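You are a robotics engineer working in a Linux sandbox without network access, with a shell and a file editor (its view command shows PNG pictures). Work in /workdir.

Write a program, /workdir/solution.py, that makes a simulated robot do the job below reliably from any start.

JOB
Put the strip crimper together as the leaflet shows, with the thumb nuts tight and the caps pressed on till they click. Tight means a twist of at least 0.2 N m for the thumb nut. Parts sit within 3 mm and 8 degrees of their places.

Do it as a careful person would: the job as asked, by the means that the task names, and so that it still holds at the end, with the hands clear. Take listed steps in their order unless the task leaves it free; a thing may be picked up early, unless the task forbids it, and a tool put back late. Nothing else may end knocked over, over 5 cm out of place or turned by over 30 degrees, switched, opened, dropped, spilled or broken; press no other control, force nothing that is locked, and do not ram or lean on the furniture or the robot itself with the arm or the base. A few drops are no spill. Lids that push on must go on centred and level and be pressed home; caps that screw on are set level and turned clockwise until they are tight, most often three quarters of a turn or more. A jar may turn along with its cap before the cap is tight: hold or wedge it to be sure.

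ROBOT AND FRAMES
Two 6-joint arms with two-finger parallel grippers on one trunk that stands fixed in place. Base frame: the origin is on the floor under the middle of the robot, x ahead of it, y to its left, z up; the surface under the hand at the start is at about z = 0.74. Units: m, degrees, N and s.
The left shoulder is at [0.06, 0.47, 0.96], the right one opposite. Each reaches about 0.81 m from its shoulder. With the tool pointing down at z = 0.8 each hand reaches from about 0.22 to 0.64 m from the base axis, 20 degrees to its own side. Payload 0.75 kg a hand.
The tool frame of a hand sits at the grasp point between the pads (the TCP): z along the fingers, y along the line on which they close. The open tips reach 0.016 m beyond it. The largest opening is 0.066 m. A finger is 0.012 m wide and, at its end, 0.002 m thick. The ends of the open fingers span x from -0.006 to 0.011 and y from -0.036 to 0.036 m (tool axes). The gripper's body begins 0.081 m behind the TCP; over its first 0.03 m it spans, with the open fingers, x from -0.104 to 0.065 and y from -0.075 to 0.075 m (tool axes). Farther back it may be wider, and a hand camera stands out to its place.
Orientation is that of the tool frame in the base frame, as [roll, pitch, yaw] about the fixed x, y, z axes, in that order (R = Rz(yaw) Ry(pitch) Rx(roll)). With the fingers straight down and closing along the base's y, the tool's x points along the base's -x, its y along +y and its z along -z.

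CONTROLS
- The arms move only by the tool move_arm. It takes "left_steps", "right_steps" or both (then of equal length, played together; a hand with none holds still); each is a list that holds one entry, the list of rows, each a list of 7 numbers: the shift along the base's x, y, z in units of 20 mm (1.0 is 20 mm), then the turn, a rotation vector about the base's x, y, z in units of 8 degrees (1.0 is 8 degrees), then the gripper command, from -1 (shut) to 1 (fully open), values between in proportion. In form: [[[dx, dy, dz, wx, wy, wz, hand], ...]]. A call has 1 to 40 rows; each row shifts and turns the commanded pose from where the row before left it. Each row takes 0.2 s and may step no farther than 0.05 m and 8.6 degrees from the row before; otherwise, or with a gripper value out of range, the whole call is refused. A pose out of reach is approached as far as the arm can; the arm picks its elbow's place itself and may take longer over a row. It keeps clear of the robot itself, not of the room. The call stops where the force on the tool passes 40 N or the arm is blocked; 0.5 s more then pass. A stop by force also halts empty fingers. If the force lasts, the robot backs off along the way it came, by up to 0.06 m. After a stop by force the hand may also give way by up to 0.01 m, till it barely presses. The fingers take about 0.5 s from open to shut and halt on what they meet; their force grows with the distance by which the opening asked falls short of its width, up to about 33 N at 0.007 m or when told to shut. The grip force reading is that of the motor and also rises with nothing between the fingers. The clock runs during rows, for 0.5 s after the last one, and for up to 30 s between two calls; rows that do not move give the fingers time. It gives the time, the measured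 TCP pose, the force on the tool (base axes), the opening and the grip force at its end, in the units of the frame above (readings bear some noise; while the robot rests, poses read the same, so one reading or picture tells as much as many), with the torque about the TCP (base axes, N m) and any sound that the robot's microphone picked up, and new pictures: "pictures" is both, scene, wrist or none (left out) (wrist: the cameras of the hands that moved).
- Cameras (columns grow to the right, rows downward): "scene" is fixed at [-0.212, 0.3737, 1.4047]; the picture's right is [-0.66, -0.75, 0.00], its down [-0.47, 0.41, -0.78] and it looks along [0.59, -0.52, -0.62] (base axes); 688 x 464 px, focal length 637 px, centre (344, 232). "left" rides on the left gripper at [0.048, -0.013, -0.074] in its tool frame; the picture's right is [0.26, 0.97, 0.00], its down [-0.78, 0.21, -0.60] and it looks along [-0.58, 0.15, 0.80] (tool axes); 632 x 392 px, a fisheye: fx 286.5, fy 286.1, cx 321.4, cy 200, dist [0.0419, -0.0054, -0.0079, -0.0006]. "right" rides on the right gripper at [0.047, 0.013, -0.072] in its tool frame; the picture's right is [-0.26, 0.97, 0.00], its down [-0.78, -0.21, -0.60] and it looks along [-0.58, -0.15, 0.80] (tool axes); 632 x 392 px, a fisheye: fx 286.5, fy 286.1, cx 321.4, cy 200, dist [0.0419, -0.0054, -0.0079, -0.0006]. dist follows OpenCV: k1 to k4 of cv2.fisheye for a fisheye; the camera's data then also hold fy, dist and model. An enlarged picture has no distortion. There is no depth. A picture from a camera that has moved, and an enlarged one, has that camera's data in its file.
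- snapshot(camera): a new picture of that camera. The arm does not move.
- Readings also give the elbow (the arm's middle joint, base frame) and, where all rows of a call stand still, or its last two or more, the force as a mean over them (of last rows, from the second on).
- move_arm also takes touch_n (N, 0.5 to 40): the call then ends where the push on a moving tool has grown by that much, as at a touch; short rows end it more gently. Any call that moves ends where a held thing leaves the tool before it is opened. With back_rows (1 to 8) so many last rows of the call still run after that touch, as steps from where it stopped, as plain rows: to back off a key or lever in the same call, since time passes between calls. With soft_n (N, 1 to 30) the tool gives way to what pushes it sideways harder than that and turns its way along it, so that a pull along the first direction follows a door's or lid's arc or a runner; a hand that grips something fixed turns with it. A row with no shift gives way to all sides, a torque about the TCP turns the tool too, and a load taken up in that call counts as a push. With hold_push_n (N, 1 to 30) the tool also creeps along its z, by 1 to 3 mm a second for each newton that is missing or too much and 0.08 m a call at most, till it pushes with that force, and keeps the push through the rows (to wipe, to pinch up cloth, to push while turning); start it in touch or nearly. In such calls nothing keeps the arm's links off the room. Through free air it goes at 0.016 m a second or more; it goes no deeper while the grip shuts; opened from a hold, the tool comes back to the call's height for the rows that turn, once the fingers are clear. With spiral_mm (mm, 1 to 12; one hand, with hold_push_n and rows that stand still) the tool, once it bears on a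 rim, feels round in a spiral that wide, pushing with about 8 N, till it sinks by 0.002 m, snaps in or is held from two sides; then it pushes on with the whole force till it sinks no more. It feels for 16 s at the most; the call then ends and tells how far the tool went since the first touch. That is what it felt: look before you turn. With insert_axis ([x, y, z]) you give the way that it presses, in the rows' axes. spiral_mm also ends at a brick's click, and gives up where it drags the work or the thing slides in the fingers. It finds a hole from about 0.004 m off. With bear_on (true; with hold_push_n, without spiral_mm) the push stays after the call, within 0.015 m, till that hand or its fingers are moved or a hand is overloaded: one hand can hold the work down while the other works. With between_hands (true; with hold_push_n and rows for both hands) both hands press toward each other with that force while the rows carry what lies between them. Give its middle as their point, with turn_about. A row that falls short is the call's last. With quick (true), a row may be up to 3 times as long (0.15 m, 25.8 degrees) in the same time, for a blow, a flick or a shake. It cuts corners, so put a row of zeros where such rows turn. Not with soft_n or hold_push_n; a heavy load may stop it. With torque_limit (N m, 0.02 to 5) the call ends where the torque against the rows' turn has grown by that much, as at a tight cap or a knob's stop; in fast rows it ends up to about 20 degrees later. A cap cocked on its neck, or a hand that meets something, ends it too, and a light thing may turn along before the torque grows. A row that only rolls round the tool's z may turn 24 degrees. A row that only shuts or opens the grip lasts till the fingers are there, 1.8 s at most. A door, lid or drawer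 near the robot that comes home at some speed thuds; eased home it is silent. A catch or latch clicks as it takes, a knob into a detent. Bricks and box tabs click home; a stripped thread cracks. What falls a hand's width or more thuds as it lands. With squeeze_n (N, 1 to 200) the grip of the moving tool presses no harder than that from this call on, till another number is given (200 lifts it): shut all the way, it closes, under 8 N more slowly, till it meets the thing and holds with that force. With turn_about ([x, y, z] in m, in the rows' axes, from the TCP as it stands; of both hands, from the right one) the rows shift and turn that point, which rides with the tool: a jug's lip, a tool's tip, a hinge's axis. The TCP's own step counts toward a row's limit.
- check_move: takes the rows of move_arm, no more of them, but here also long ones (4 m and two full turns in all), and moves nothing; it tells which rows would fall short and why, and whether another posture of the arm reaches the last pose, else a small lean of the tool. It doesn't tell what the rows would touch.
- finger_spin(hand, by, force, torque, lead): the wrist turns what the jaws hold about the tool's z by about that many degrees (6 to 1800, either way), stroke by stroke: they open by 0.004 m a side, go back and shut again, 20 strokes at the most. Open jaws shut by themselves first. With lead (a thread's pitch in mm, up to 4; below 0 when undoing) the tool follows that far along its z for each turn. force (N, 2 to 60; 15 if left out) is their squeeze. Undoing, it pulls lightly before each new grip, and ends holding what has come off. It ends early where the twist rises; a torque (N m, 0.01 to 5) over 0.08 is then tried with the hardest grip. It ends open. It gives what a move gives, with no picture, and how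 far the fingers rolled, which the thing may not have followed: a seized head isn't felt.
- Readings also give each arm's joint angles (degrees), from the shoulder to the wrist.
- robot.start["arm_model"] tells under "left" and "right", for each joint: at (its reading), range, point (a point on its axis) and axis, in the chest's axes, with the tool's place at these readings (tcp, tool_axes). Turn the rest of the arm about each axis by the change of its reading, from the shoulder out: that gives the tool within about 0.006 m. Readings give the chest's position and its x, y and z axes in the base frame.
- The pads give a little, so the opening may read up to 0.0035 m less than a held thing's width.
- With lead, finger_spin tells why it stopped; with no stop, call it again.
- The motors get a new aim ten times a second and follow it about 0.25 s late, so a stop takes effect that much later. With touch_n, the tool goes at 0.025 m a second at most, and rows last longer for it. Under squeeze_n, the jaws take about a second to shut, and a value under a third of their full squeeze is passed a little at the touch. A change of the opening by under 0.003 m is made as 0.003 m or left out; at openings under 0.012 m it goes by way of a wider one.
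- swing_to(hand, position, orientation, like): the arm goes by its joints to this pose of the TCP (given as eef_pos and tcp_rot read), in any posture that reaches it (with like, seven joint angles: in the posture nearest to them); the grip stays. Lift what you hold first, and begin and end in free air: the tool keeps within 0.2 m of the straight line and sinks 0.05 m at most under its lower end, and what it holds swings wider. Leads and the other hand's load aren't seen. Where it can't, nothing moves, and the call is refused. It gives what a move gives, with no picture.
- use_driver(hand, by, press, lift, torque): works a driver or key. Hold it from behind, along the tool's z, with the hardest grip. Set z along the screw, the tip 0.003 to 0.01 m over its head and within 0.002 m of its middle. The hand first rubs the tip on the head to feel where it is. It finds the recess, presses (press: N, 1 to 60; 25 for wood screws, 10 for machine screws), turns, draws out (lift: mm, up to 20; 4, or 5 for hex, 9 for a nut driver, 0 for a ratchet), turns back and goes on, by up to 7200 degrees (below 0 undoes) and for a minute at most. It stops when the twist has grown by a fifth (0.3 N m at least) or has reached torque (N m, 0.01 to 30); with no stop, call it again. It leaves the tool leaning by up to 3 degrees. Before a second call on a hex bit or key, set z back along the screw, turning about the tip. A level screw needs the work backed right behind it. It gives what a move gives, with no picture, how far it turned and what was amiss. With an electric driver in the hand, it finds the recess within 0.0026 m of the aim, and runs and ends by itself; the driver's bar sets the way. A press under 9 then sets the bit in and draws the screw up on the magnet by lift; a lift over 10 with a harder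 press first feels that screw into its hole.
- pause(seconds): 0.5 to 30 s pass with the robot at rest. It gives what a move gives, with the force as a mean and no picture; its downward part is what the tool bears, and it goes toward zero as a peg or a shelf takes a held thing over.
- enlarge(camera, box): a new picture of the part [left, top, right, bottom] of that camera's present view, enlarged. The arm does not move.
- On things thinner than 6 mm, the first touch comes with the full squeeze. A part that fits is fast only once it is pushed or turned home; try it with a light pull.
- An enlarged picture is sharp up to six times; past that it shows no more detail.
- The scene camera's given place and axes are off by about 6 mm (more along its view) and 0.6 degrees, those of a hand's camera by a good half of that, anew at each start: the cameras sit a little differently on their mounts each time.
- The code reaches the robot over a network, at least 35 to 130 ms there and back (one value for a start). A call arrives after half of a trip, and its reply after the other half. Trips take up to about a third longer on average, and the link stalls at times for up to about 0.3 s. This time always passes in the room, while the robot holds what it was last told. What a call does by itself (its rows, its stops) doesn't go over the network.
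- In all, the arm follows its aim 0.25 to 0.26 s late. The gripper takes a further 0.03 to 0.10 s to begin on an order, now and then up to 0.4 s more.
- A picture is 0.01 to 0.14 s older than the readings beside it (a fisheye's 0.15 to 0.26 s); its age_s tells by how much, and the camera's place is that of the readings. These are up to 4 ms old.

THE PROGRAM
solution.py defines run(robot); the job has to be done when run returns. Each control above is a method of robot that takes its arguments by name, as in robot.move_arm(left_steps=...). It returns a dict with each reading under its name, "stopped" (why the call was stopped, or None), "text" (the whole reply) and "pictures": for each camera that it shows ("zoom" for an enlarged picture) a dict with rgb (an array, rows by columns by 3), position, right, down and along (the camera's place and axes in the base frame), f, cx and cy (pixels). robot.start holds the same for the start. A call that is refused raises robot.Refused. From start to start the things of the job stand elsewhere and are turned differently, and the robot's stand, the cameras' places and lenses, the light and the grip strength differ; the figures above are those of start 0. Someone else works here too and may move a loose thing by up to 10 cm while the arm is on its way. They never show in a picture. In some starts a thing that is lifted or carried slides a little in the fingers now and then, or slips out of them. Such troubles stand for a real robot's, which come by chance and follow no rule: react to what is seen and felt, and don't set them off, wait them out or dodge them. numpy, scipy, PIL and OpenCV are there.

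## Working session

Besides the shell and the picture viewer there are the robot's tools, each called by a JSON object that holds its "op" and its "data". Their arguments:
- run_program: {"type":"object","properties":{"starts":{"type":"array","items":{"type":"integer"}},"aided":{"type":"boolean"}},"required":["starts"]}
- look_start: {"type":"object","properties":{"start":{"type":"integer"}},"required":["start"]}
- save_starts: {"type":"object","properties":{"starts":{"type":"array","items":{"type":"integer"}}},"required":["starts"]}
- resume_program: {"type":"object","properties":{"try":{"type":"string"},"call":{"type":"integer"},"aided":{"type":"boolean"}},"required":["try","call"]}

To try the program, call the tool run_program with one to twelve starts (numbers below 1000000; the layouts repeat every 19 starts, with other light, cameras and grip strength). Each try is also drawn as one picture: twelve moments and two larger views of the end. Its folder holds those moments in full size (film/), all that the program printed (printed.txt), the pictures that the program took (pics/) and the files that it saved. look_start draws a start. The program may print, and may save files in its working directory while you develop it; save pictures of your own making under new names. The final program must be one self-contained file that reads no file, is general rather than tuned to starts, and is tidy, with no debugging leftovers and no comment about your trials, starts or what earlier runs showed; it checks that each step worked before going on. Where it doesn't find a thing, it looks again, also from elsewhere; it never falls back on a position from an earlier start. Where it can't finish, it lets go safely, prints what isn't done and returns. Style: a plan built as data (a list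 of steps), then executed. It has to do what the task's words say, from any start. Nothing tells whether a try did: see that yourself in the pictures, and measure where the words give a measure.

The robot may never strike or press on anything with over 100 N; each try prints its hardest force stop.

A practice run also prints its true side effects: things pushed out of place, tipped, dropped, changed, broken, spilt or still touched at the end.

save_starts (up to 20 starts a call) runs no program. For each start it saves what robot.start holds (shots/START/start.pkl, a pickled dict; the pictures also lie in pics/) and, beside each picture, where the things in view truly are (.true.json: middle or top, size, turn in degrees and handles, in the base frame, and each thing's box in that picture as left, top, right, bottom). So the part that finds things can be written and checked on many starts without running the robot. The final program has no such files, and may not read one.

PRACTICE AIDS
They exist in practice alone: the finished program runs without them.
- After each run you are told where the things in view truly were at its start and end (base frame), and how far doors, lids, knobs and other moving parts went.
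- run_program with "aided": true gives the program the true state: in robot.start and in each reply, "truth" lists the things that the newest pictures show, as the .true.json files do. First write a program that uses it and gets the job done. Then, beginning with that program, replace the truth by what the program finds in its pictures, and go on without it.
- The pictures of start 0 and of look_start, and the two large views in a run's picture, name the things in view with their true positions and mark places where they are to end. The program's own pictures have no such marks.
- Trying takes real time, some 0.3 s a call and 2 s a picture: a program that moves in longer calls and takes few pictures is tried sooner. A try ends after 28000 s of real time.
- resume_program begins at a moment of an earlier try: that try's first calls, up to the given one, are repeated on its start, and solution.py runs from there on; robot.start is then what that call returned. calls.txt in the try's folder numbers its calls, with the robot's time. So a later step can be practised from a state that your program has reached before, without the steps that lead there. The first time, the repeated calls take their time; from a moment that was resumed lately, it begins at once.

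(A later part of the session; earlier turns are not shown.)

{"op": "run_program", "data": {"starts": [0]}}

```text
start 0: the program ran to its end; ended at 6 s after 11 calls; force stops 0; side effects: none; picture: runs/003_start0/film.png
truly, at the start (base frame, m): crimper base middle [0.406, -0.259, 0.784], turned 20.0 degrees; steel bush middle [0.455, -0.065, 0.761], turned -90.0 degrees; bronze collar middle [0.305, -0.065, 0.748], turned -90.0 degrees; spacer sleeve middle [0.348, 0.04, 0.761], turned -151.0 degrees; guide roller middle [0.344, 0.198, 0.755], turned 31.0 degrees; bronze collar middle [0.305, -0.445, 0.748], turned -90.0 degrees; spacer sleeve middle [0.305, -0.497, 0.761], turned -90.0 degrees; guide roller middle [0.271, -0.604, 0.759], turned -167.0 degrees; plain fluted roller middle [0.38, -0.055, 0.756], turned -90.0 degrees; driving roller middle [0.372, -0.455, 0.767], turned -90.0 degrees; bridge plate middle [0.46, -0.525, 0.756], turned -90.0 degrees; turning knob middle [0.365, -0.593, 0.754], turned -17.0 degrees; guide cap middle [0.261, 0.039, 0.75], turned -29.0 degrees; guide cap middle [0.313, -0.681, 0.746], turned 174.0 degrees; thumb nut middle [0.291, 0.193, 0.747], turned 144.0 degrees; thumb nut middle [0.401, 0.002, 0.751], turned -63.0 degrees
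truly, at the end (base frame, m): crimper base middle [0.406, -0.259, 0.784], turned 20.0 degrees; steel bush middle [0.455, -0.065, 0.761], turned -90.0 degrees; bronze collar middle [0.305, -0.065, 0.748], turned -90.0 degrees; spacer sleeve middle [0.348, 0.04, 0.761], turned -151.0 degrees; guide roller middle [0.344, 0.198, 0.755], turned 31.0 degrees; bronze collar middle [0.305, -0.445, 0.748], turned -90.0 degrees; spacer sleeve middle [0.305, -0.497, 0.761], turned -90.0 degrees; guide roller middle [0.271, -0.604, 0.759], turned -167.0 degrees; plain fluted roller middle [0.38, -0.055, 0.756], turned -90.0 degrees; driving roller middle [0.372, -0.455, 0.767], turned -90.0 degrees; bridge plate middle [0.46, -0.525, 0.756], turned -90.0 degrees; turning knob middle [0.365, -0.593, 0.754], turned -17.0 degrees; guide cap middle [0.261, 0.039, 0.75], turned -29.0 degrees; guide cap middle [0.313, -0.681, 0.746], turned 174.0 degrees; thumb nut middle [0.291, 0.193, 0.747], turned 144.0 degrees; thumb nut middle [0.401, 0.002, 0.751], turned -63.0 degrees
clock: 2.6
left_eef_pos: [0.3317, 0.5088, 0.9972]
left_tcp_rot: [-179.6, -0.9, 179.9]
left_ft_force: [-2.1, 0.6, -1.4]
left_moment: [-0.08, -0.05, 0.04]
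left_opening: 0.0659
left_grasp_force: 0.0
left_joint angles: [-8.4, -13.9, 0.0, 117.1, 0.3, 77.8, -8.6]
left_elbow: [0.0461, 0.4679, 1.266]
right_eef_pos: [0.3135, -0.4577, 1.1138]
right_tcp_rot: [179.8, -1.6, -179.9]
right_ft_force: [1.7, 0.4, -5.4]
right_moment: [0.09, -0.29, -0.03]
right_opening: 0.0659
right_grasp_force: 0.0
right_joint angles: [2.6, -18.1, 0.0, 98.6, 0.2, 101.1, 2.5]
right_elbow: [0.0229, -0.4719, 1.264]
left joints allow a turn about the tool's z of: [160.0, -180.0]
right joints allow a turn about the tool's z of: [170.0, -170.0]
chest position: [-0.0001, -0.0002, 0.96]
chest axes: [[1.0, 0.0, 0.0], [0.0, 1.0, 0.0], [0.0, 0.0, 1.0]]
clock: 6.0
left_eef_pos: [0.332, 0.5093, 0.9975]
left_tcp_rot: [-179.6, -0.8, 179.8]
left_ft_force: [-2.7, -1.6, -0.9]
left_moment: [-0.03, -0.04, 0.06]
left_opening: 0.0659
left_grasp_force: 0.1
left_joint angles: [-8.5, -13.9, 0.0, 117.0, 0.3, 77.8, -8.8]
left_elbow: [0.0461, 0.4679, 1.266]
right_eef_pos: [0.311, -0.2242, 1.0565]
right_tcp_rot: [-179.1, 30.9, -179.5]
right_ft_force: [-3.7, -6.0, -2.5]
right_moment: [-0.16, 0.19, -0.15]
right_opening: 0.0659
right_grasp_force: 0.1
right_joint angles: [59.1, -12.9, 0.0, 110.1, -28.5, 68.8, 65.9]
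right_elbow: [0.0549, -0.478, 1.2661]
right joints allow a turn about the tool's z of: [110.0, -240.0]
chest position: [-0.0001, -0.0002, 0.96]
chest axes: [[1.0, 0.0, 0.0], [0.0, 1.0, 0.0], [0.0, 0.0, 1.0]]
```

```bash
cd /workdir; mkdir -p tmp; cat > mont.py <<'E'
import sys, cv2, numpy as np
def mont(files, out, cols=2, w=None, label=True):
    ims=[cv2.imread(f) if isinstance(f,str) else f for f in files]
    if w: ims=[cv2.resize(i,(w,int(i.shape[0]*w/i.shape[1])),interpolation=cv2.INTER_AREA) for i in ims]
    H=max(i.shape[0] for i in ims); W=max(i.shape[1] for i in ims)
    rows=(len(ims)+cols-1)//cols
    M=np.zeros((rows*H,cols*W,3),np.uint8)
    for k,i in enumerate(ims):
        i=i.copy()
        if label and isinstance(files[k],str):
            cv2.putText(i,files[k].split('/')[-1][:-4] if 'shots' not in files[k] else files[k].split('/')[1],(3,14),0,0.5,(0,255,255),1)
        M[(k//cols)*H:(k//cols)*H+i.shape[0],(k%cols)*W:(k%cols)*W+i.shape[1]]=i
    cv2.imwrite(out,M)
if __name__=='__main__':
    mont(sys.argv[4:],sys.argv[1],int(sys.argv[2]),int(sys.argv[3]) or None)
E
ls runs/003_start0/pics; python3 mont.py tmp/a.png 2 0 runs/003_start0/pics/00[2-7]_zoom.png;  python3 mont.py tmp/b.png 2 0 runs/003_start0/pics/00[89]_zoom.png runs/003_start0/pics/001_*.png; python3 mont.py tmp/c.png 4 480 $(for i in $(seq 0 18); do echo shots/$i/pics/000_scene.png; done)
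```

```text
000_left.json
000_left.png
000_right.json
000_right.png
000_scene.json
000_scene.png
001_left.json
001_left.png
001_right.json
001_right.png
001_scene.json
001_scene.png
002_zoom.json
002_zoom.png
003_zoom.json
003_zoom.png
004_zoom.json
004_zoom.png
005_zoom.json
005_zoom.png
006_zoom.json
006_zoom.png
007_zoom.json
007_zoom.png
008_zoom.json
008_zoom.png
009_zoom.json
009_zoom.png
010_right.json
010_right.png
010_scene.json
010_scene.png
011_zoom.json
011_zoom.png
```

View /workdir/tmp/a.png

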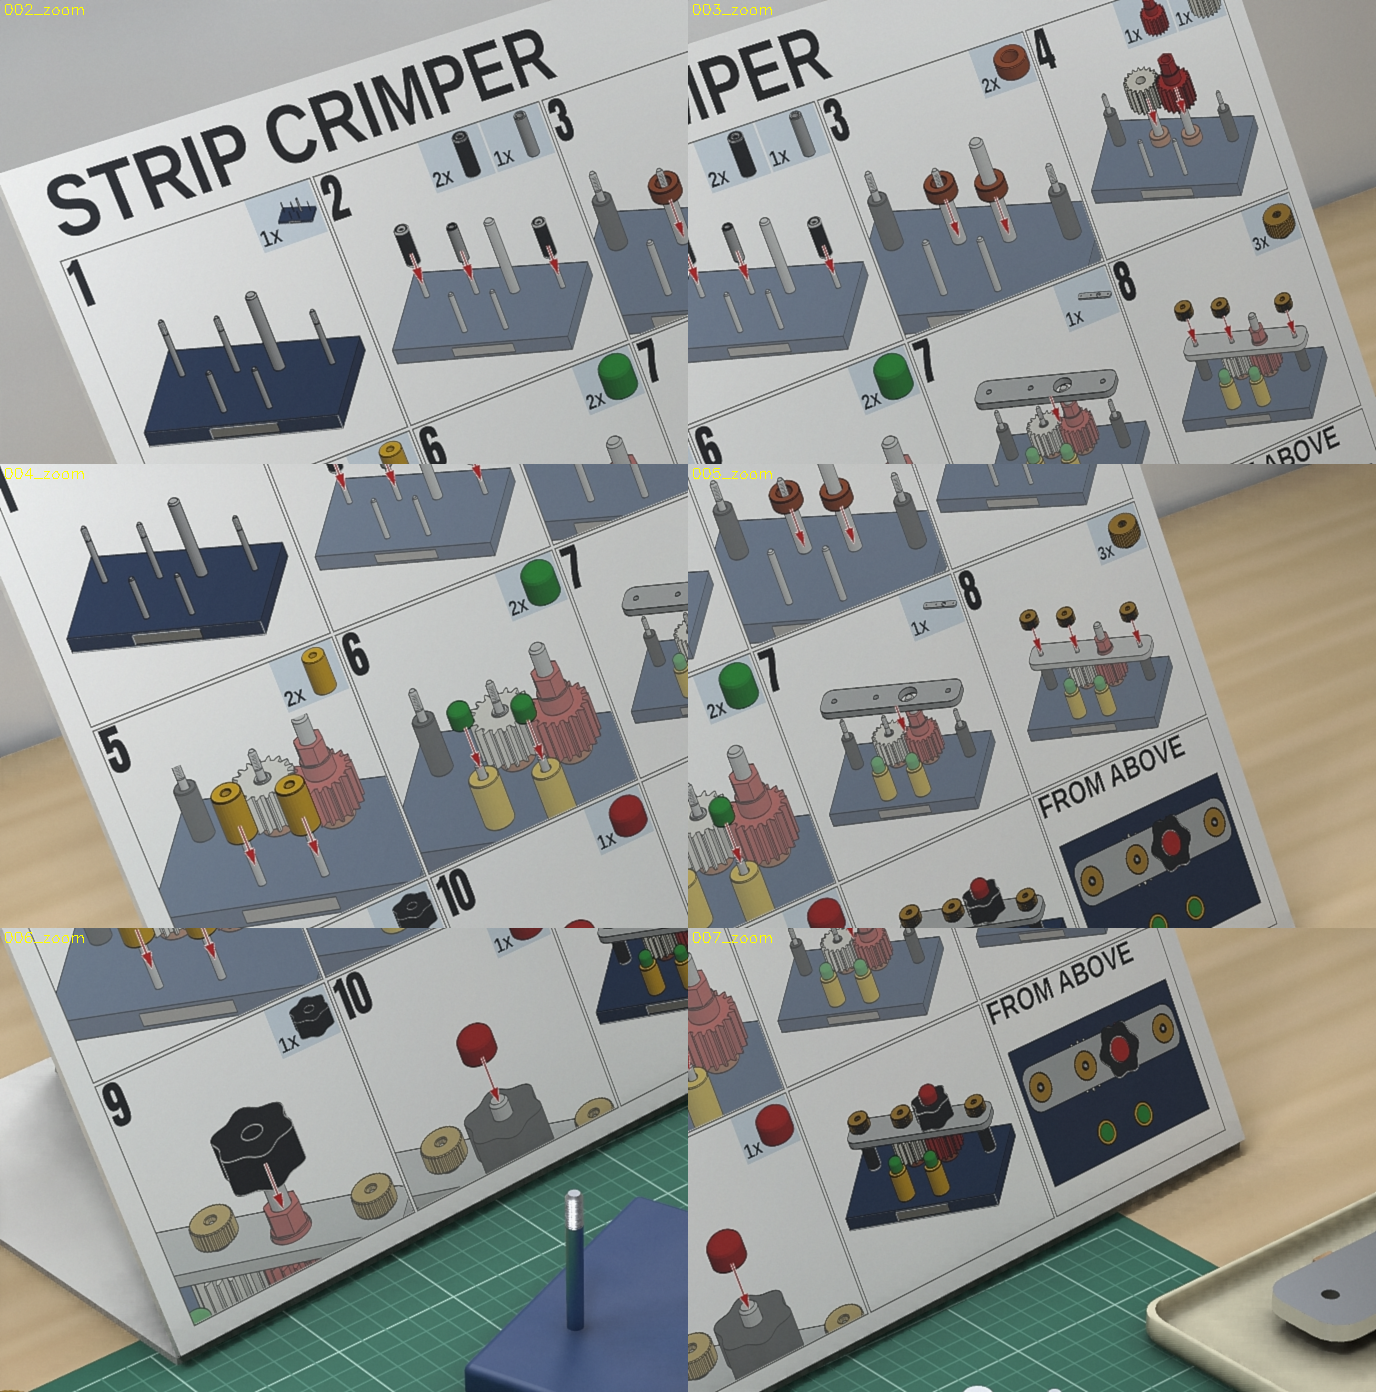

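View /workdir/tmp/b.png

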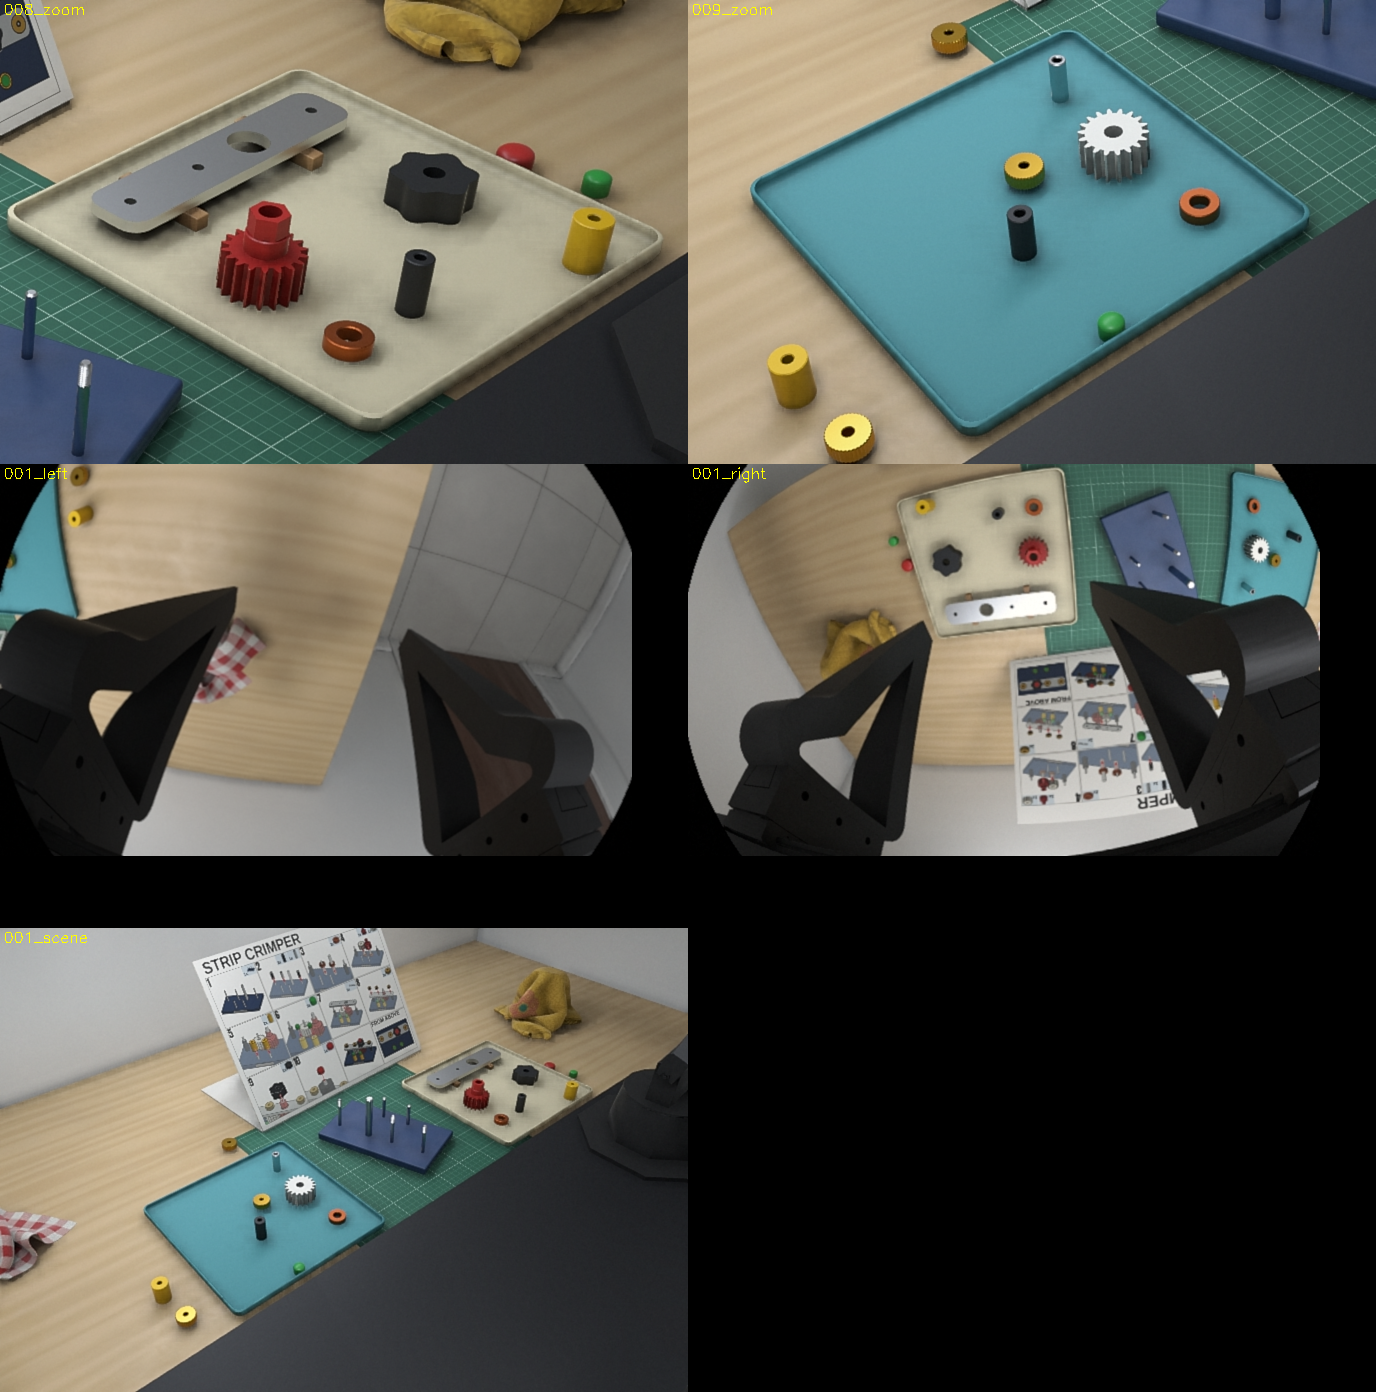

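View /workdir/tmp/c.png

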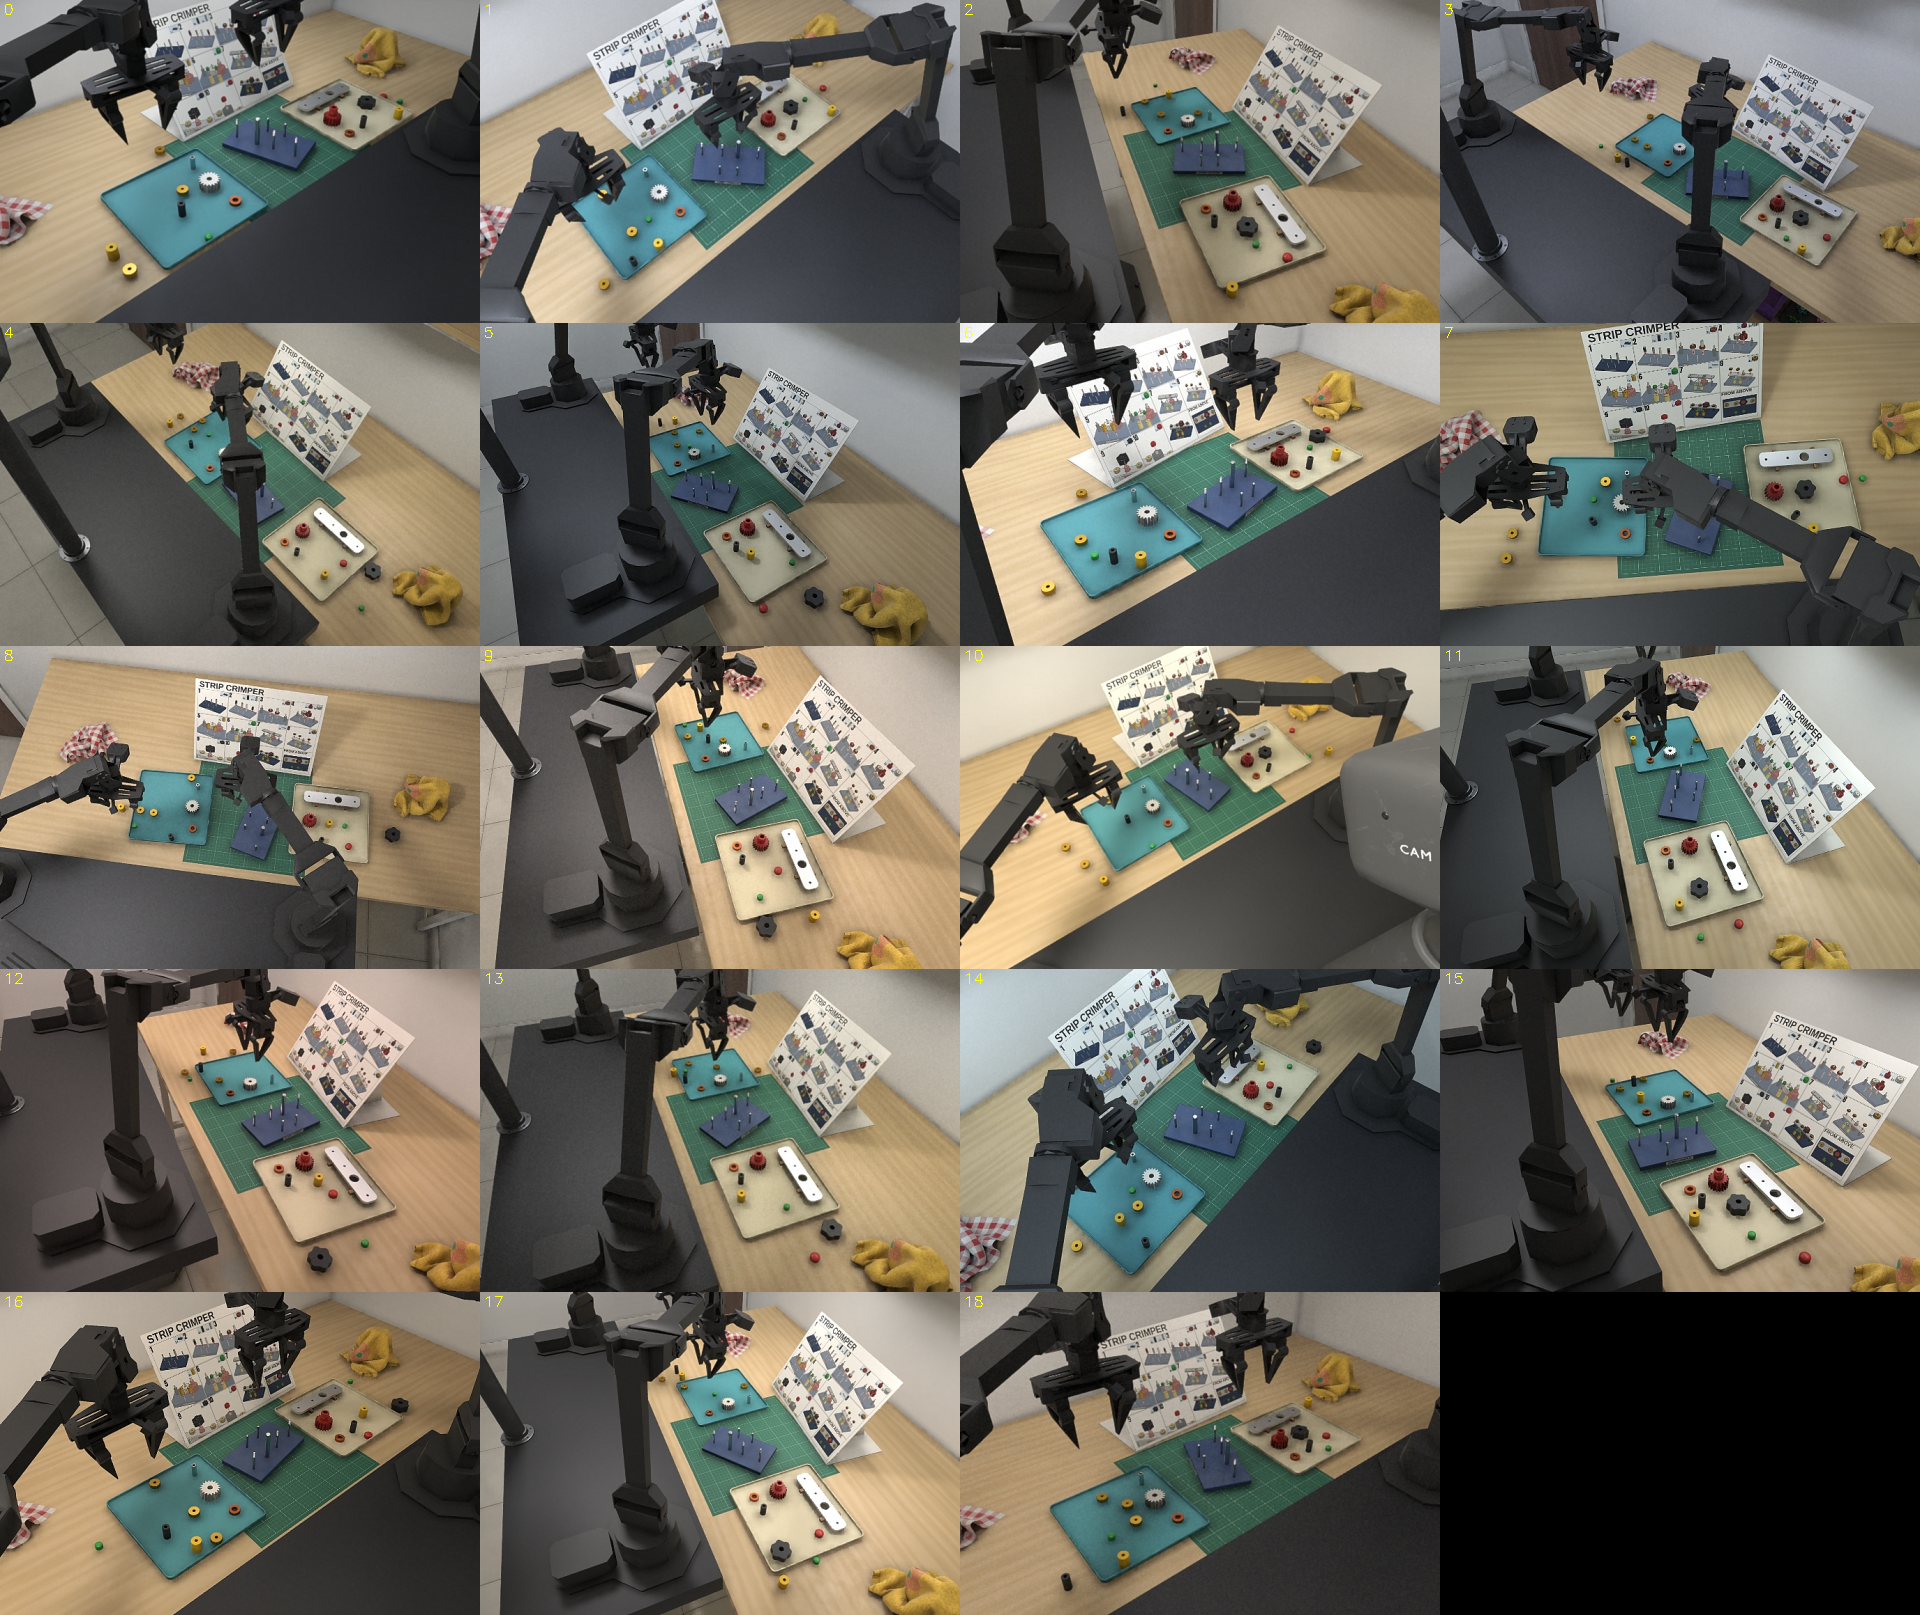

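```bash
cd /workdir
cat > kin.py <<'E'
import numpy as np
from scipy.spatial.transform import Rotation as Rot
class Kin:
    def __init__(s, m, chest=(0,0,0.96)):
        idx=[0,1,3,4,5,6]
        s.idx=idx
        s.at=np.array(m['at'])[idx]; s.rng=np.array(m['range'])[idx]
        s.pt=np.array(m['point'])[idx]+chest; s.ax=np.array(m['axis'])[idx]
        s.ax/=np.linalg.norm(s.ax,axis=1)[:,None]
        s.tcp=np.array(m['tcp'])+chest; s.R=Rot.from_matrix(np.array(m['tool_axes']).T).as_matrix()
    def fk(s,q,jac=False):
        R=np.eye(3); t=np.zeros(3); A=[];P=[]
        for i in range(6):
            A.append(R@s.ax[i]); P.append(R@s.pt[i]+t)
            Ri=Rot.from_rotvec(s.ax[i]*np.radians(q[i]-s.at[i])).as_matrix()
            t=t+R@(s.pt[i]-Ri@s.pt[i]); R=R@Ri
        p=R@s.tcp+t
        if jac:
            J=np.array([np.r_[np.cross(a,p-o),a] for a,o in zip(A,P)]).T
            return p,R@s.R,J,np.array(P),np.array(A)
        return p,R@s.R
E
python3 - <<'E'
import pickle,numpy as np,json
from kin import *
np.set_printoptions(precision=4,suppress=True,linewidth=160)
d=pickle.load(open('shots/0/start.pkl','rb'))
k=Kin(d['arm_model']['right'])
p,R,J,P,A=k.fk(np.zeros(6),True); print(p,R,P,A,sep='\n')
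p,R=k.fk([59.1,-12.9,110.1,-28.5,68.8,65.9]); print(p,Rot.from_matrix(R).as_euler('xyz',degrees=True))
print(np.linalg.norm(k.pt[2]-k.pt[1]),np.linalg.norm(k.pt[4]-k.pt[2]),np.linalg.norm(k.tcp-k.pt[4]))
for s in range(19):
    d=pickle.load(open(f'shots/{s}/start.pkl','rb'))
    th={}
    for c in ('scene','left','right'):
        for t in json.load(open(f'shots/{s}/pics/000_{c}.true.json'))['things']:
            th[(t['name'],tuple(t['centre']))]=t
    SL=np.array(d['arm_model']['left']['point'][1][:2]);SR=np.array(d['arm_model']['right']['point'][1][:2])
    b=[t for t in th.values() if t['name']=='crimper base'][0]
    a=np.radians(b['yaw']);Rb=np.array([[np.cos(a),-np.sin(a)],[np.sin(a),np.cos(a)]])
    posts=np.array([[-.07,.018],[-.012,.018],[.03,.018],[.075,.018],[-.022,-.035],[.022,-.035]])@Rb.T+b['centre'][:2]
    print(s,SL,SR,'R',np.linalg.norm(posts-SR,axis=1).round(2),'L',np.linalg.norm(posts-SL,axis=1).round(2))
    print('     ',[(t['name'][:9],round(float(np.linalg.norm(t['centre'][:2]-SL)),2),round(float(np.linalg.norm(t['centre'][:2]-SR)),2)) for t in th.values() if min(np.linalg.norm(t['centre'][:2]-SL),np.linalg.norm(t['centre'][:2]-SR))>0.55])
E
```

```text
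[ 0.1194 -0.47    1.7597]
[[ 1.     -0.0008 -0.0008]
 [ 0.0008  1.     -0.0001]
 [ 0.0008  0.0001  1.    ]]
[[ 0.06   -0.47    0.912 ]
 [ 0.06   -0.47    0.96  ]
 [ 0.1195 -0.47    1.26  ]
 [ 0.1195 -0.47    1.46  ]
 [ 0.1195 -0.47    1.56  ]
 [ 0.1195 -0.47    1.6647]]
[[ 0.      0.      1.    ]
 [ 0.      1.      0.    ]
 [ 0.      1.      0.    ]
 [-0.0001 -0.      1.    ]
 [ 0.      1.      0.0001]
 [ 0.     -0.      1.    ]]
[ 0.3108 -0.2241  1.0567] [-179.2156   30.9222 -179.4528]
0.30585181052267785 0.2999906998558455 0.19972325853540443
0 [0.06 0.47] [ 0.06 -0.47] R [0.34 0.4  0.44 0.48 0.38 0.42] L [0.79 0.79 0.79 0.8  0.84 0.84]
      [('steel bus', 0.67, 0.57), ('thumb nut', 0.58, 0.58)]
1 [0.06 0.47] [ 0.06 -0.47] R [0.52 0.46 0.42 0.37 0.47 0.42] L [0.71 0.72 0.74 0.75 0.67 0.68]
      [('steel bus', 0.62, 0.67), ('plain flu', 0.56, 0.63)]
2 [0.06 0.47] [ 0.06 -0.47] R [0.54 0.56 0.58 0.61 0.51 0.53] L [0.66 0.71 0.74 0.78 0.73 0.77]
      [('crimper b', 0.73, 0.55), ('steel bus', 0.65, 0.74), ('plain flu', 0.59, 0.69)]
3 [0.06 0.47] [ 0.06 -0.47] R [0.45 0.45 0.45 0.46 0.4  0.4 ] L [0.74 0.8  0.84 0.89 0.8  0.84]
      [('plain flu', 0.67, 0.59), ('thumb nut', 0.56, 0.63), ('thumb nut', 0.59, 0.81)]
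4 [0.06 0.47] [ 0.06 -0.47] R [0.5  0.45 0.41 0.38 0.43 0.39] L [0.63 0.68 0.72 0.75 0.64 0.68]
      [('steel bus', 0.59, 0.64)]
5 [0.06 0.47] [ 0.06 -0.47] R [0.37 0.36 0.36 0.37 0.31 0.31] L [0.69 0.75 0.79 0.83 0.76 0.8 ]
      [('steel bus', 0.67, 0.57), ('guide cap', 0.57, 0.58)]
6 [0.06 0.47] [ 0.06 -0.47] R [0.54 0.5  0.48 0.46 0.47 0.44] L [0.6  0.65 0.69 0.74 0.63 0.67]
      [('steel bus', 0.59, 0.71)]
7 [0.06 0.47] [ 0.06 -0.47] R [0.43 0.4  0.38 0.36 0.45 0.43] L [0.82 0.78 0.75 0.72 0.75 0.72]
      [('steel bus', 0.66, 0.61), ('plain flu', 0.61, 0.57), ('guide cap', 0.56, 0.64)]
8 [0.06 0.47] [ 0.06 -0.47] R [0.41 0.36 0.33 0.3  0.41 0.38] L [0.88 0.84 0.82 0.79 0.81 0.78]
      [('steel bus', 0.69, 0.59)]
9 [0.06 0.47] [ 0.06 -0.47] R [0.51 0.46 0.42 0.37 0.48 0.44] L [0.83 0.81 0.81 0.8  0.76 0.76]
      [('steel bus', 0.64, 0.64), ('plain flu', 0.59, 0.59), ('thumb nut', 0.56, 0.64)]
10 [0.06 0.47] [ 0.06 -0.47] R [0.42 0.47 0.51 0.55 0.44 0.49] L [0.73 0.74 0.75 0.77 0.79 0.8 ]
      [('steel bus', 0.67, 0.64), ('plain flu', 0.62, 0.59)]
11 [0.06 0.47] [ 0.06 -0.47] R [0.45 0.5  0.54 0.58 0.51 0.55] L [0.7  0.67 0.64 0.62 0.72 0.69]
      [('steel bus', 0.59, 0.71)]
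12 [0.06 0.47] [ 0.06 -0.47] R [0.42 0.47 0.51 0.56 0.45 0.49] L [0.82 0.84 0.85 0.87 0.88 0.9 ]
      [('steel bus', 0.74, 0.64), ('plain flu', 0.68, 0.59), ('thumb nut', 0.58, 0.59)]
13 [0.06 0.47] [ 0.06 -0.47] R [0.44 0.49 0.53 0.57 0.46 0.5 ] L [0.66 0.66 0.67 0.67 0.71 0.72]
      [('steel bus', 0.59, 0.71)]
14 [0.06 0.47] [ 0.06 -0.47] R [0.39 0.44 0.48 0.52 0.41 0.45] L [0.68 0.68 0.69 0.7  0.74 0.74]
      [('steel bus', 0.59, 0.64)]
15 [0.06 0.47] [ 0.06 -0.47] R [0.37 0.41 0.43 0.47 0.36 0.39] L [0.7  0.73 0.75 0.78 0.77 0.79]
      [('steel bus', 0.68, 0.64), ('plain flu', 0.63, 0.59)]
16 [0.06 0.47] [ 0.06 -0.47] R [0.39 0.4  0.41 0.42 0.45 0.46] L [0.93 0.88 0.84 0.79 0.9  0.86]
      [('steel bus', 0.73, 0.55)]
17 [0.06 0.47] [ 0.06 -0.47] R [0.41 0.4  0.4  0.41 0.46 0.46] L [0.83 0.78 0.73 0.69 0.78 0.73]
      [('steel bus', 0.67, 0.64), ('plain flu', 0.61, 0.6)]
18 [0.06 0.47] [ 0.06 -0.47] R [0.51 0.47 0.45 0.43 0.52 0.5 ] L [0.86 0.81 0.78 0.74 0.79 0.75]
      [('steel bus', 0.66, 0.64), ('plain flu', 0.6, 0.59), ('thumb nut', 0.58, 0.65)]
```

```bash
cd /workdir; cat > devlib.py <<'E'
import numpy as np, pickle, time
from scipy.spatial.transform import Rotation as Rot
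np.set_printoptions(precision=4,suppress=True,linewidth=170)
class Rec:
    """wraps robot; logs every call (pictures without rgb; they are in pics/NNN_*.png)"""
    def __init__(s, robot):
        s._r=robot; s.start=robot.start; s.Refused=robot.Refused; s.log=[('start',{},s._strip(robot.start))]; s.tag=None
    def _strip(s,r):
        d={k:v for k,v in r.items() if k!='pictures'}
        d['pictures']={c:{k:v for k,v in p.items() if k!='rgb'} for c,p in (r.get('pictures') or {}).items()}
        return d
    def __getattr__(s,n):
        f=getattr(s._r,n)
        def g(**kw):
            t=time.time(); r=f(**kw); d=s._strip(r); d['wall']=time.time()-t; d['tag']=s.tag; s.log.append((n,kw,d)); return r
        return g
    def save(s,n='log.pkl'): pickle.dump(s.log,open(n,'wb'))
def down(yaw,tilt=0):
    return (Rot.from_euler('z',yaw,degrees=True)*Rot.from_euler('y',-tilt,degrees=True)*Rot.from_euler('xyz',[180,0,180],degrees=True)).as_matrix()
class Arm:
    def __init__(s,robot,side):
        s.r=robot;s.side=side;s.read(robot.start);s.cp=s.p.copy();s.cR=s.R.copy();s.g=1.
    def read(s,r):
        s.last=r
        s.p=np.array(r[s.side+'_eef_pos'],float);s.R=Rot.from_euler('xyz',r[s.side+'_tcp_rot'],degrees=True).as_matrix()
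        s.F=np.array(r[s.side+'_ft_force']);s.q=np.array(r[s.side+'_joint angles'])[[0,1,3,4,5,6]];s.op=r[s.side+'_opening']
    def go(s,p=None,R=None,g=None,v=0.03,w=8.,rest=0,**kw):
        p=s.cp if p is None else np.array(p,float);R=s.cR if R is None else R
        if g is not None:s.g=g
        d=p-s.cp;rv=Rot.from_matrix(R@s.cR.T).as_rotvec(degrees=True)
        n=max(1,int(np.ceil(max(np.linalg.norm(d)/v,np.linalg.norm(rv)/w))))
        rows=[list(d/n/0.02)+list(rv/n/8)+[s.g]]*n+[[0]*6+[s.g]]*rest
        r=s.r.move_arm(**{s.side+'_steps':[[[float(x) for x in w] for w in rows]]},**kw)
        s.cp=p.copy();s.cR=R.copy();s.read(r);return r
    def err(s):
        return 'err mm',((s.p-s.cp)*1e3).round(1),'deg',Rot.from_matrix(s.R@s.cR.T).as_rotvec(degrees=True).round(1),'F',s.F
E
cat > solution.py <<'E'
import sys,os
sys.path.insert(0,'/workdir')
from devlib import *
def run(robot):
    print(os.getcwd())
    robot=Rec(robot)
    a=Arm(robot,'right')
    def pic(box=[170,0,470,300]):
        r=robot.enlarge(camera='right',box=box)
    B=np.array([0.406,-0.259,0])
    for yaw,dx,dy,z in [(0,0,0,0.95),(0,0,0,0.87),(40,0,0,0.87),(100,0,0,0.87),(160,0,0,0.87),(100,0.03,0.03,0.92),(20,-0.03,0.03,0.86),(-70,0,0,0.87)]:
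        a.go(B+[dx,dy,z],down(yaw),rest=2,pictures='wrist'); print(yaw,*a.err(),a.q); pic([130,0,430,260])
    a.go(B+[0,0,0.87],down(20),rest=2); pic([130,0,430,260])
    for ax in range(3):
        for sgn in [1]*6+[-1]*8+[1]*2:
            p=a.cp.copy();p[ax]+=sgn*0.001
            a.go(p,rest=1); print(ax,sgn,((a.p-B-[0,0,.87])*1e3).round(1),*a.err())
    a.go(g=-1,rest=4,pictures='wrist');print(a.last['text']);pic([220,60,420,260])
    a.go(g=0,rest=4,pictures='wrist');print(a.op);pic([220,60,420,260])
    robot.save()
    print([(l[0],round(l[2].get('wall',0),2)) for l in robot.log][:22])
E
```

```text
(no output)
```

{"op": "run_program", "data": {"starts": [0]}}

```text
start 0: the program ran to its end; ended at 76 s after 70 calls; force stops 0; side effects: none; picture: runs/004_start0/film.png
truly, at the start (base frame, m): crimper base middle [0.406, -0.259, 0.784], turned 20.0 degrees; steel bush middle [0.455, -0.065, 0.761], turned -90.0 degrees; bronze collar middle [0.305, -0.065, 0.748], turned -90.0 degrees; spacer sleeve middle [0.348, 0.04, 0.761], turned -151.0 degrees; guide roller middle [0.344, 0.198, 0.755], turned 31.0 degrees; bronze collar middle [0.305, -0.445, 0.748], turned -90.0 degrees; spacer sleeve middle [0.305, -0.497, 0.761], turned -90.0 degrees; guide roller middle [0.271, -0.604, 0.759], turned -167.0 degrees; plain fluted roller middle [0.38, -0.055, 0.756], turned -90.0 degrees; driving roller middle [0.372, -0.455, 0.767], turned -90.0 degrees; bridge plate middle [0.46, -0.525, 0.756], turned -90.0 degrees; turning knob middle [0.365, -0.593, 0.754], turned -17.0 degrees; guide cap middle [0.261, 0.039, 0.75], turned -29.0 degrees; guide cap middle [0.313, -0.681, 0.746], turned 174.0 degrees; thumb nut middle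 [0.291, 0.193, 0.747], turned 144.0 degrees; thumb nut middle [0.401, 0.002, 0.751], turned -63.0 degrees
truly, at the end (base frame, m): crimper base middle [0.406, -0.259, 0.784], turned 20.0 degrees; steel bush middle [0.455, -0.065, 0.761], turned -90.0 degrees; bronze collar middle [0.305, -0.065, 0.748], turned -90.0 degrees; spacer sleeve middle [0.348, 0.04, 0.761], turned -151.0 degrees; guide roller middle [0.344, 0.198, 0.755], turned 31.0 degrees; bronze collar middle [0.305, -0.445, 0.748], turned -90.0 degrees; spacer sleeve middle [0.305, -0.497, 0.761], turned -90.0 degrees; guide roller middle [0.271, -0.604, 0.759], turned -167.0 degrees; plain fluted roller middle [0.38, -0.055, 0.756], turned -90.0 degrees; driving roller middle [0.372, -0.455, 0.767], turned -90.0 degrees; bridge plate middle [0.46, -0.525, 0.756], turned -90.0 degrees; turning knob middle [0.365, -0.593, 0.754], turned -17.0 degrees; guide cap middle [0.261, 0.039, 0.75], turned -29.0 degrees; guide cap middle [0.313, -0.681, 0.746], turned 174.0 degrees; thumb nut middle [0.291, 0.193, 0.747], turned 144.0 degrees; thumb nut middle [0.401, 0.002, 0.751], turned -63.0 degrees
] F [-0.2  0.6 -2.8]
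2 1 [-2.2 -2.7 -2.7] err mm [-2.2 -2.7 -4.7] deg [0.3 0.6 0.1] F [ 3.   1.5 -4.1]
2 1 [-3.3 -3.4 -2.5] err mm [-3.3 -3.4 -5.5] deg [0.1 1.  0.1] F [ 0.9  0.4 -4.4]
2 1 [-3.2 -3.3 -2.3] err mm [-3.2 -3.3 -6.3] deg [0.1 0.9 0.1] F [ 4.2  2.1 -4.5]
2 1 [-3.6 -3.5 -2. ] err mm [-3.6 -3.5 -7. ] deg [0.  1.1 0.1] F [ 2.6  1.8 -5.7]
2 1 [-3.5 -3.2 -1.8] err mm [-3.5 -3.2 -7.8] deg [0.1 1.  0.1] F [ 4.5  3.3 -5.8]
2 -1 [-3.5 -3.2 -1.5] err mm [-3.5 -3.2 -6.5] deg [0.1 1.  0.1] F [ 4.5  2.2 -5.6]
2 -1 [-3.5 -3.1 -1.3] err mm [-3.5 -3.1 -5.3] deg [0.1 1.  0.1] F [ 3.7  3.7 -3.6]
2 -1 [-3.2 -3.2 -1. ] err mm [-3.2 -3.2 -4. ] deg [0.2 0.9 0.1] F [ 1.4  1.3 -2.2]
2 -1 [-3.4 -2.7 -0.9] err mm [-3.4 -2.7 -2.9] deg [0.2 0.9 0.1] F [1.5 0.4 0.4]
2 -1 [-3.5 -2.2 -0.8] err mm [-3.5 -2.2 -1.8] deg [0.2 0.9 0.1] F [ 0.7  0.2 -1.6]
2 -1 [-3.  -1.8 -0.8] err mm [-3.  -1.8 -0.8] deg [0.3 0.7 0.1] F [1.2 0.  0.8]
2 -1 [-2.4 -1.9 -0.9] err mm [-2.4 -1.9  0.1] deg [0.3 0.5 0.1] F [1.  0.9 0.8]
2 -1 [-2.4 -1.9 -1. ] err mm [-2.4 -1.9  1. ] deg [0.3 0.5 0.1] F [2.8 0.7 1.6]
2 1 [-2.6 -1.5 -1. ] err mm [-2.6 -1.5  0. ] deg [0.3 0.5 0.1] F [-4.5 -2.4  0.3]
2 1 [-2.8 -0.8 -0.7] err mm [-2.8 -0.8 -0.7] deg [0.3 0.5 0.1] F [-3.4 -2.2 -0.5]
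clock: 74.3
left_eef_pos: [0.3353, 0.1103, 0.9955]
left_tcp_rot: [179.2, -0.5, 179.8]
left_ft_force: [1.0, -0.4, 1.0]
left_mean force: [0.7, -0.92, 0.17]
left_moment: [0.08, 0.0, 0.03]
left_opening: 0.0659
left_grasp_force: 0.0
left_joint angles: [52.6, 19.7, 0.0, 75.5, 0.0, 85.7, 52.4]
left_elbow: [0.156, 0.345, 1.2219]
right_eef_pos: [0.4031, -0.2597, 0.8694]
right_tcp_rot: [179.4, -0.4, -159.9]
right_ft_force: [-0.8, -1.3, -1.3]
right_mean force: [-1.43, -1.25, -0.41]
right_moment: [0.1, -0.01, -0.03]
right_opening: 0.0
right_grasp_force: 24.4
right_joint angles: [31.2, 17.9, 0.0, 104.0, 0.7, 58.5, 10.7]
right_elbow: [0.1869, -0.3931, 1.227]
right joints allow a turn about the tool's z of: [160.0, -180.0]
chest position: [-0.0001, -0.0002, 0.96]
chest axes: [[1.0, 0.0, 0.0], [0.0, 1.0, 0.0], [0.0, 0.0, 1.0]]
0.0329
[('start', 0), ('move_arm', 3.56), ('enlarge', 1.21), ('move_arm', 2.67), ('enlarge', 1.1), ('move_arm', 3.09), ('enlarge', 1.39), ('move_arm', 3.43), ('enlarge', 1.14), ('move_arm', 4.2), ('enlarge', 1.27), ('move_arm', 3.97), ('enlarge', 1.11), ('move_arm', 4.25), ('enlarge', 1.22), ('move_arm', 4.2), ('enlarge', 1.14), ('move_arm', 2.98), ('enlarge', 1.67), ('move_arm', 0.91), ('move_arm', 0.87), ('move_arm', 0.91)]
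```

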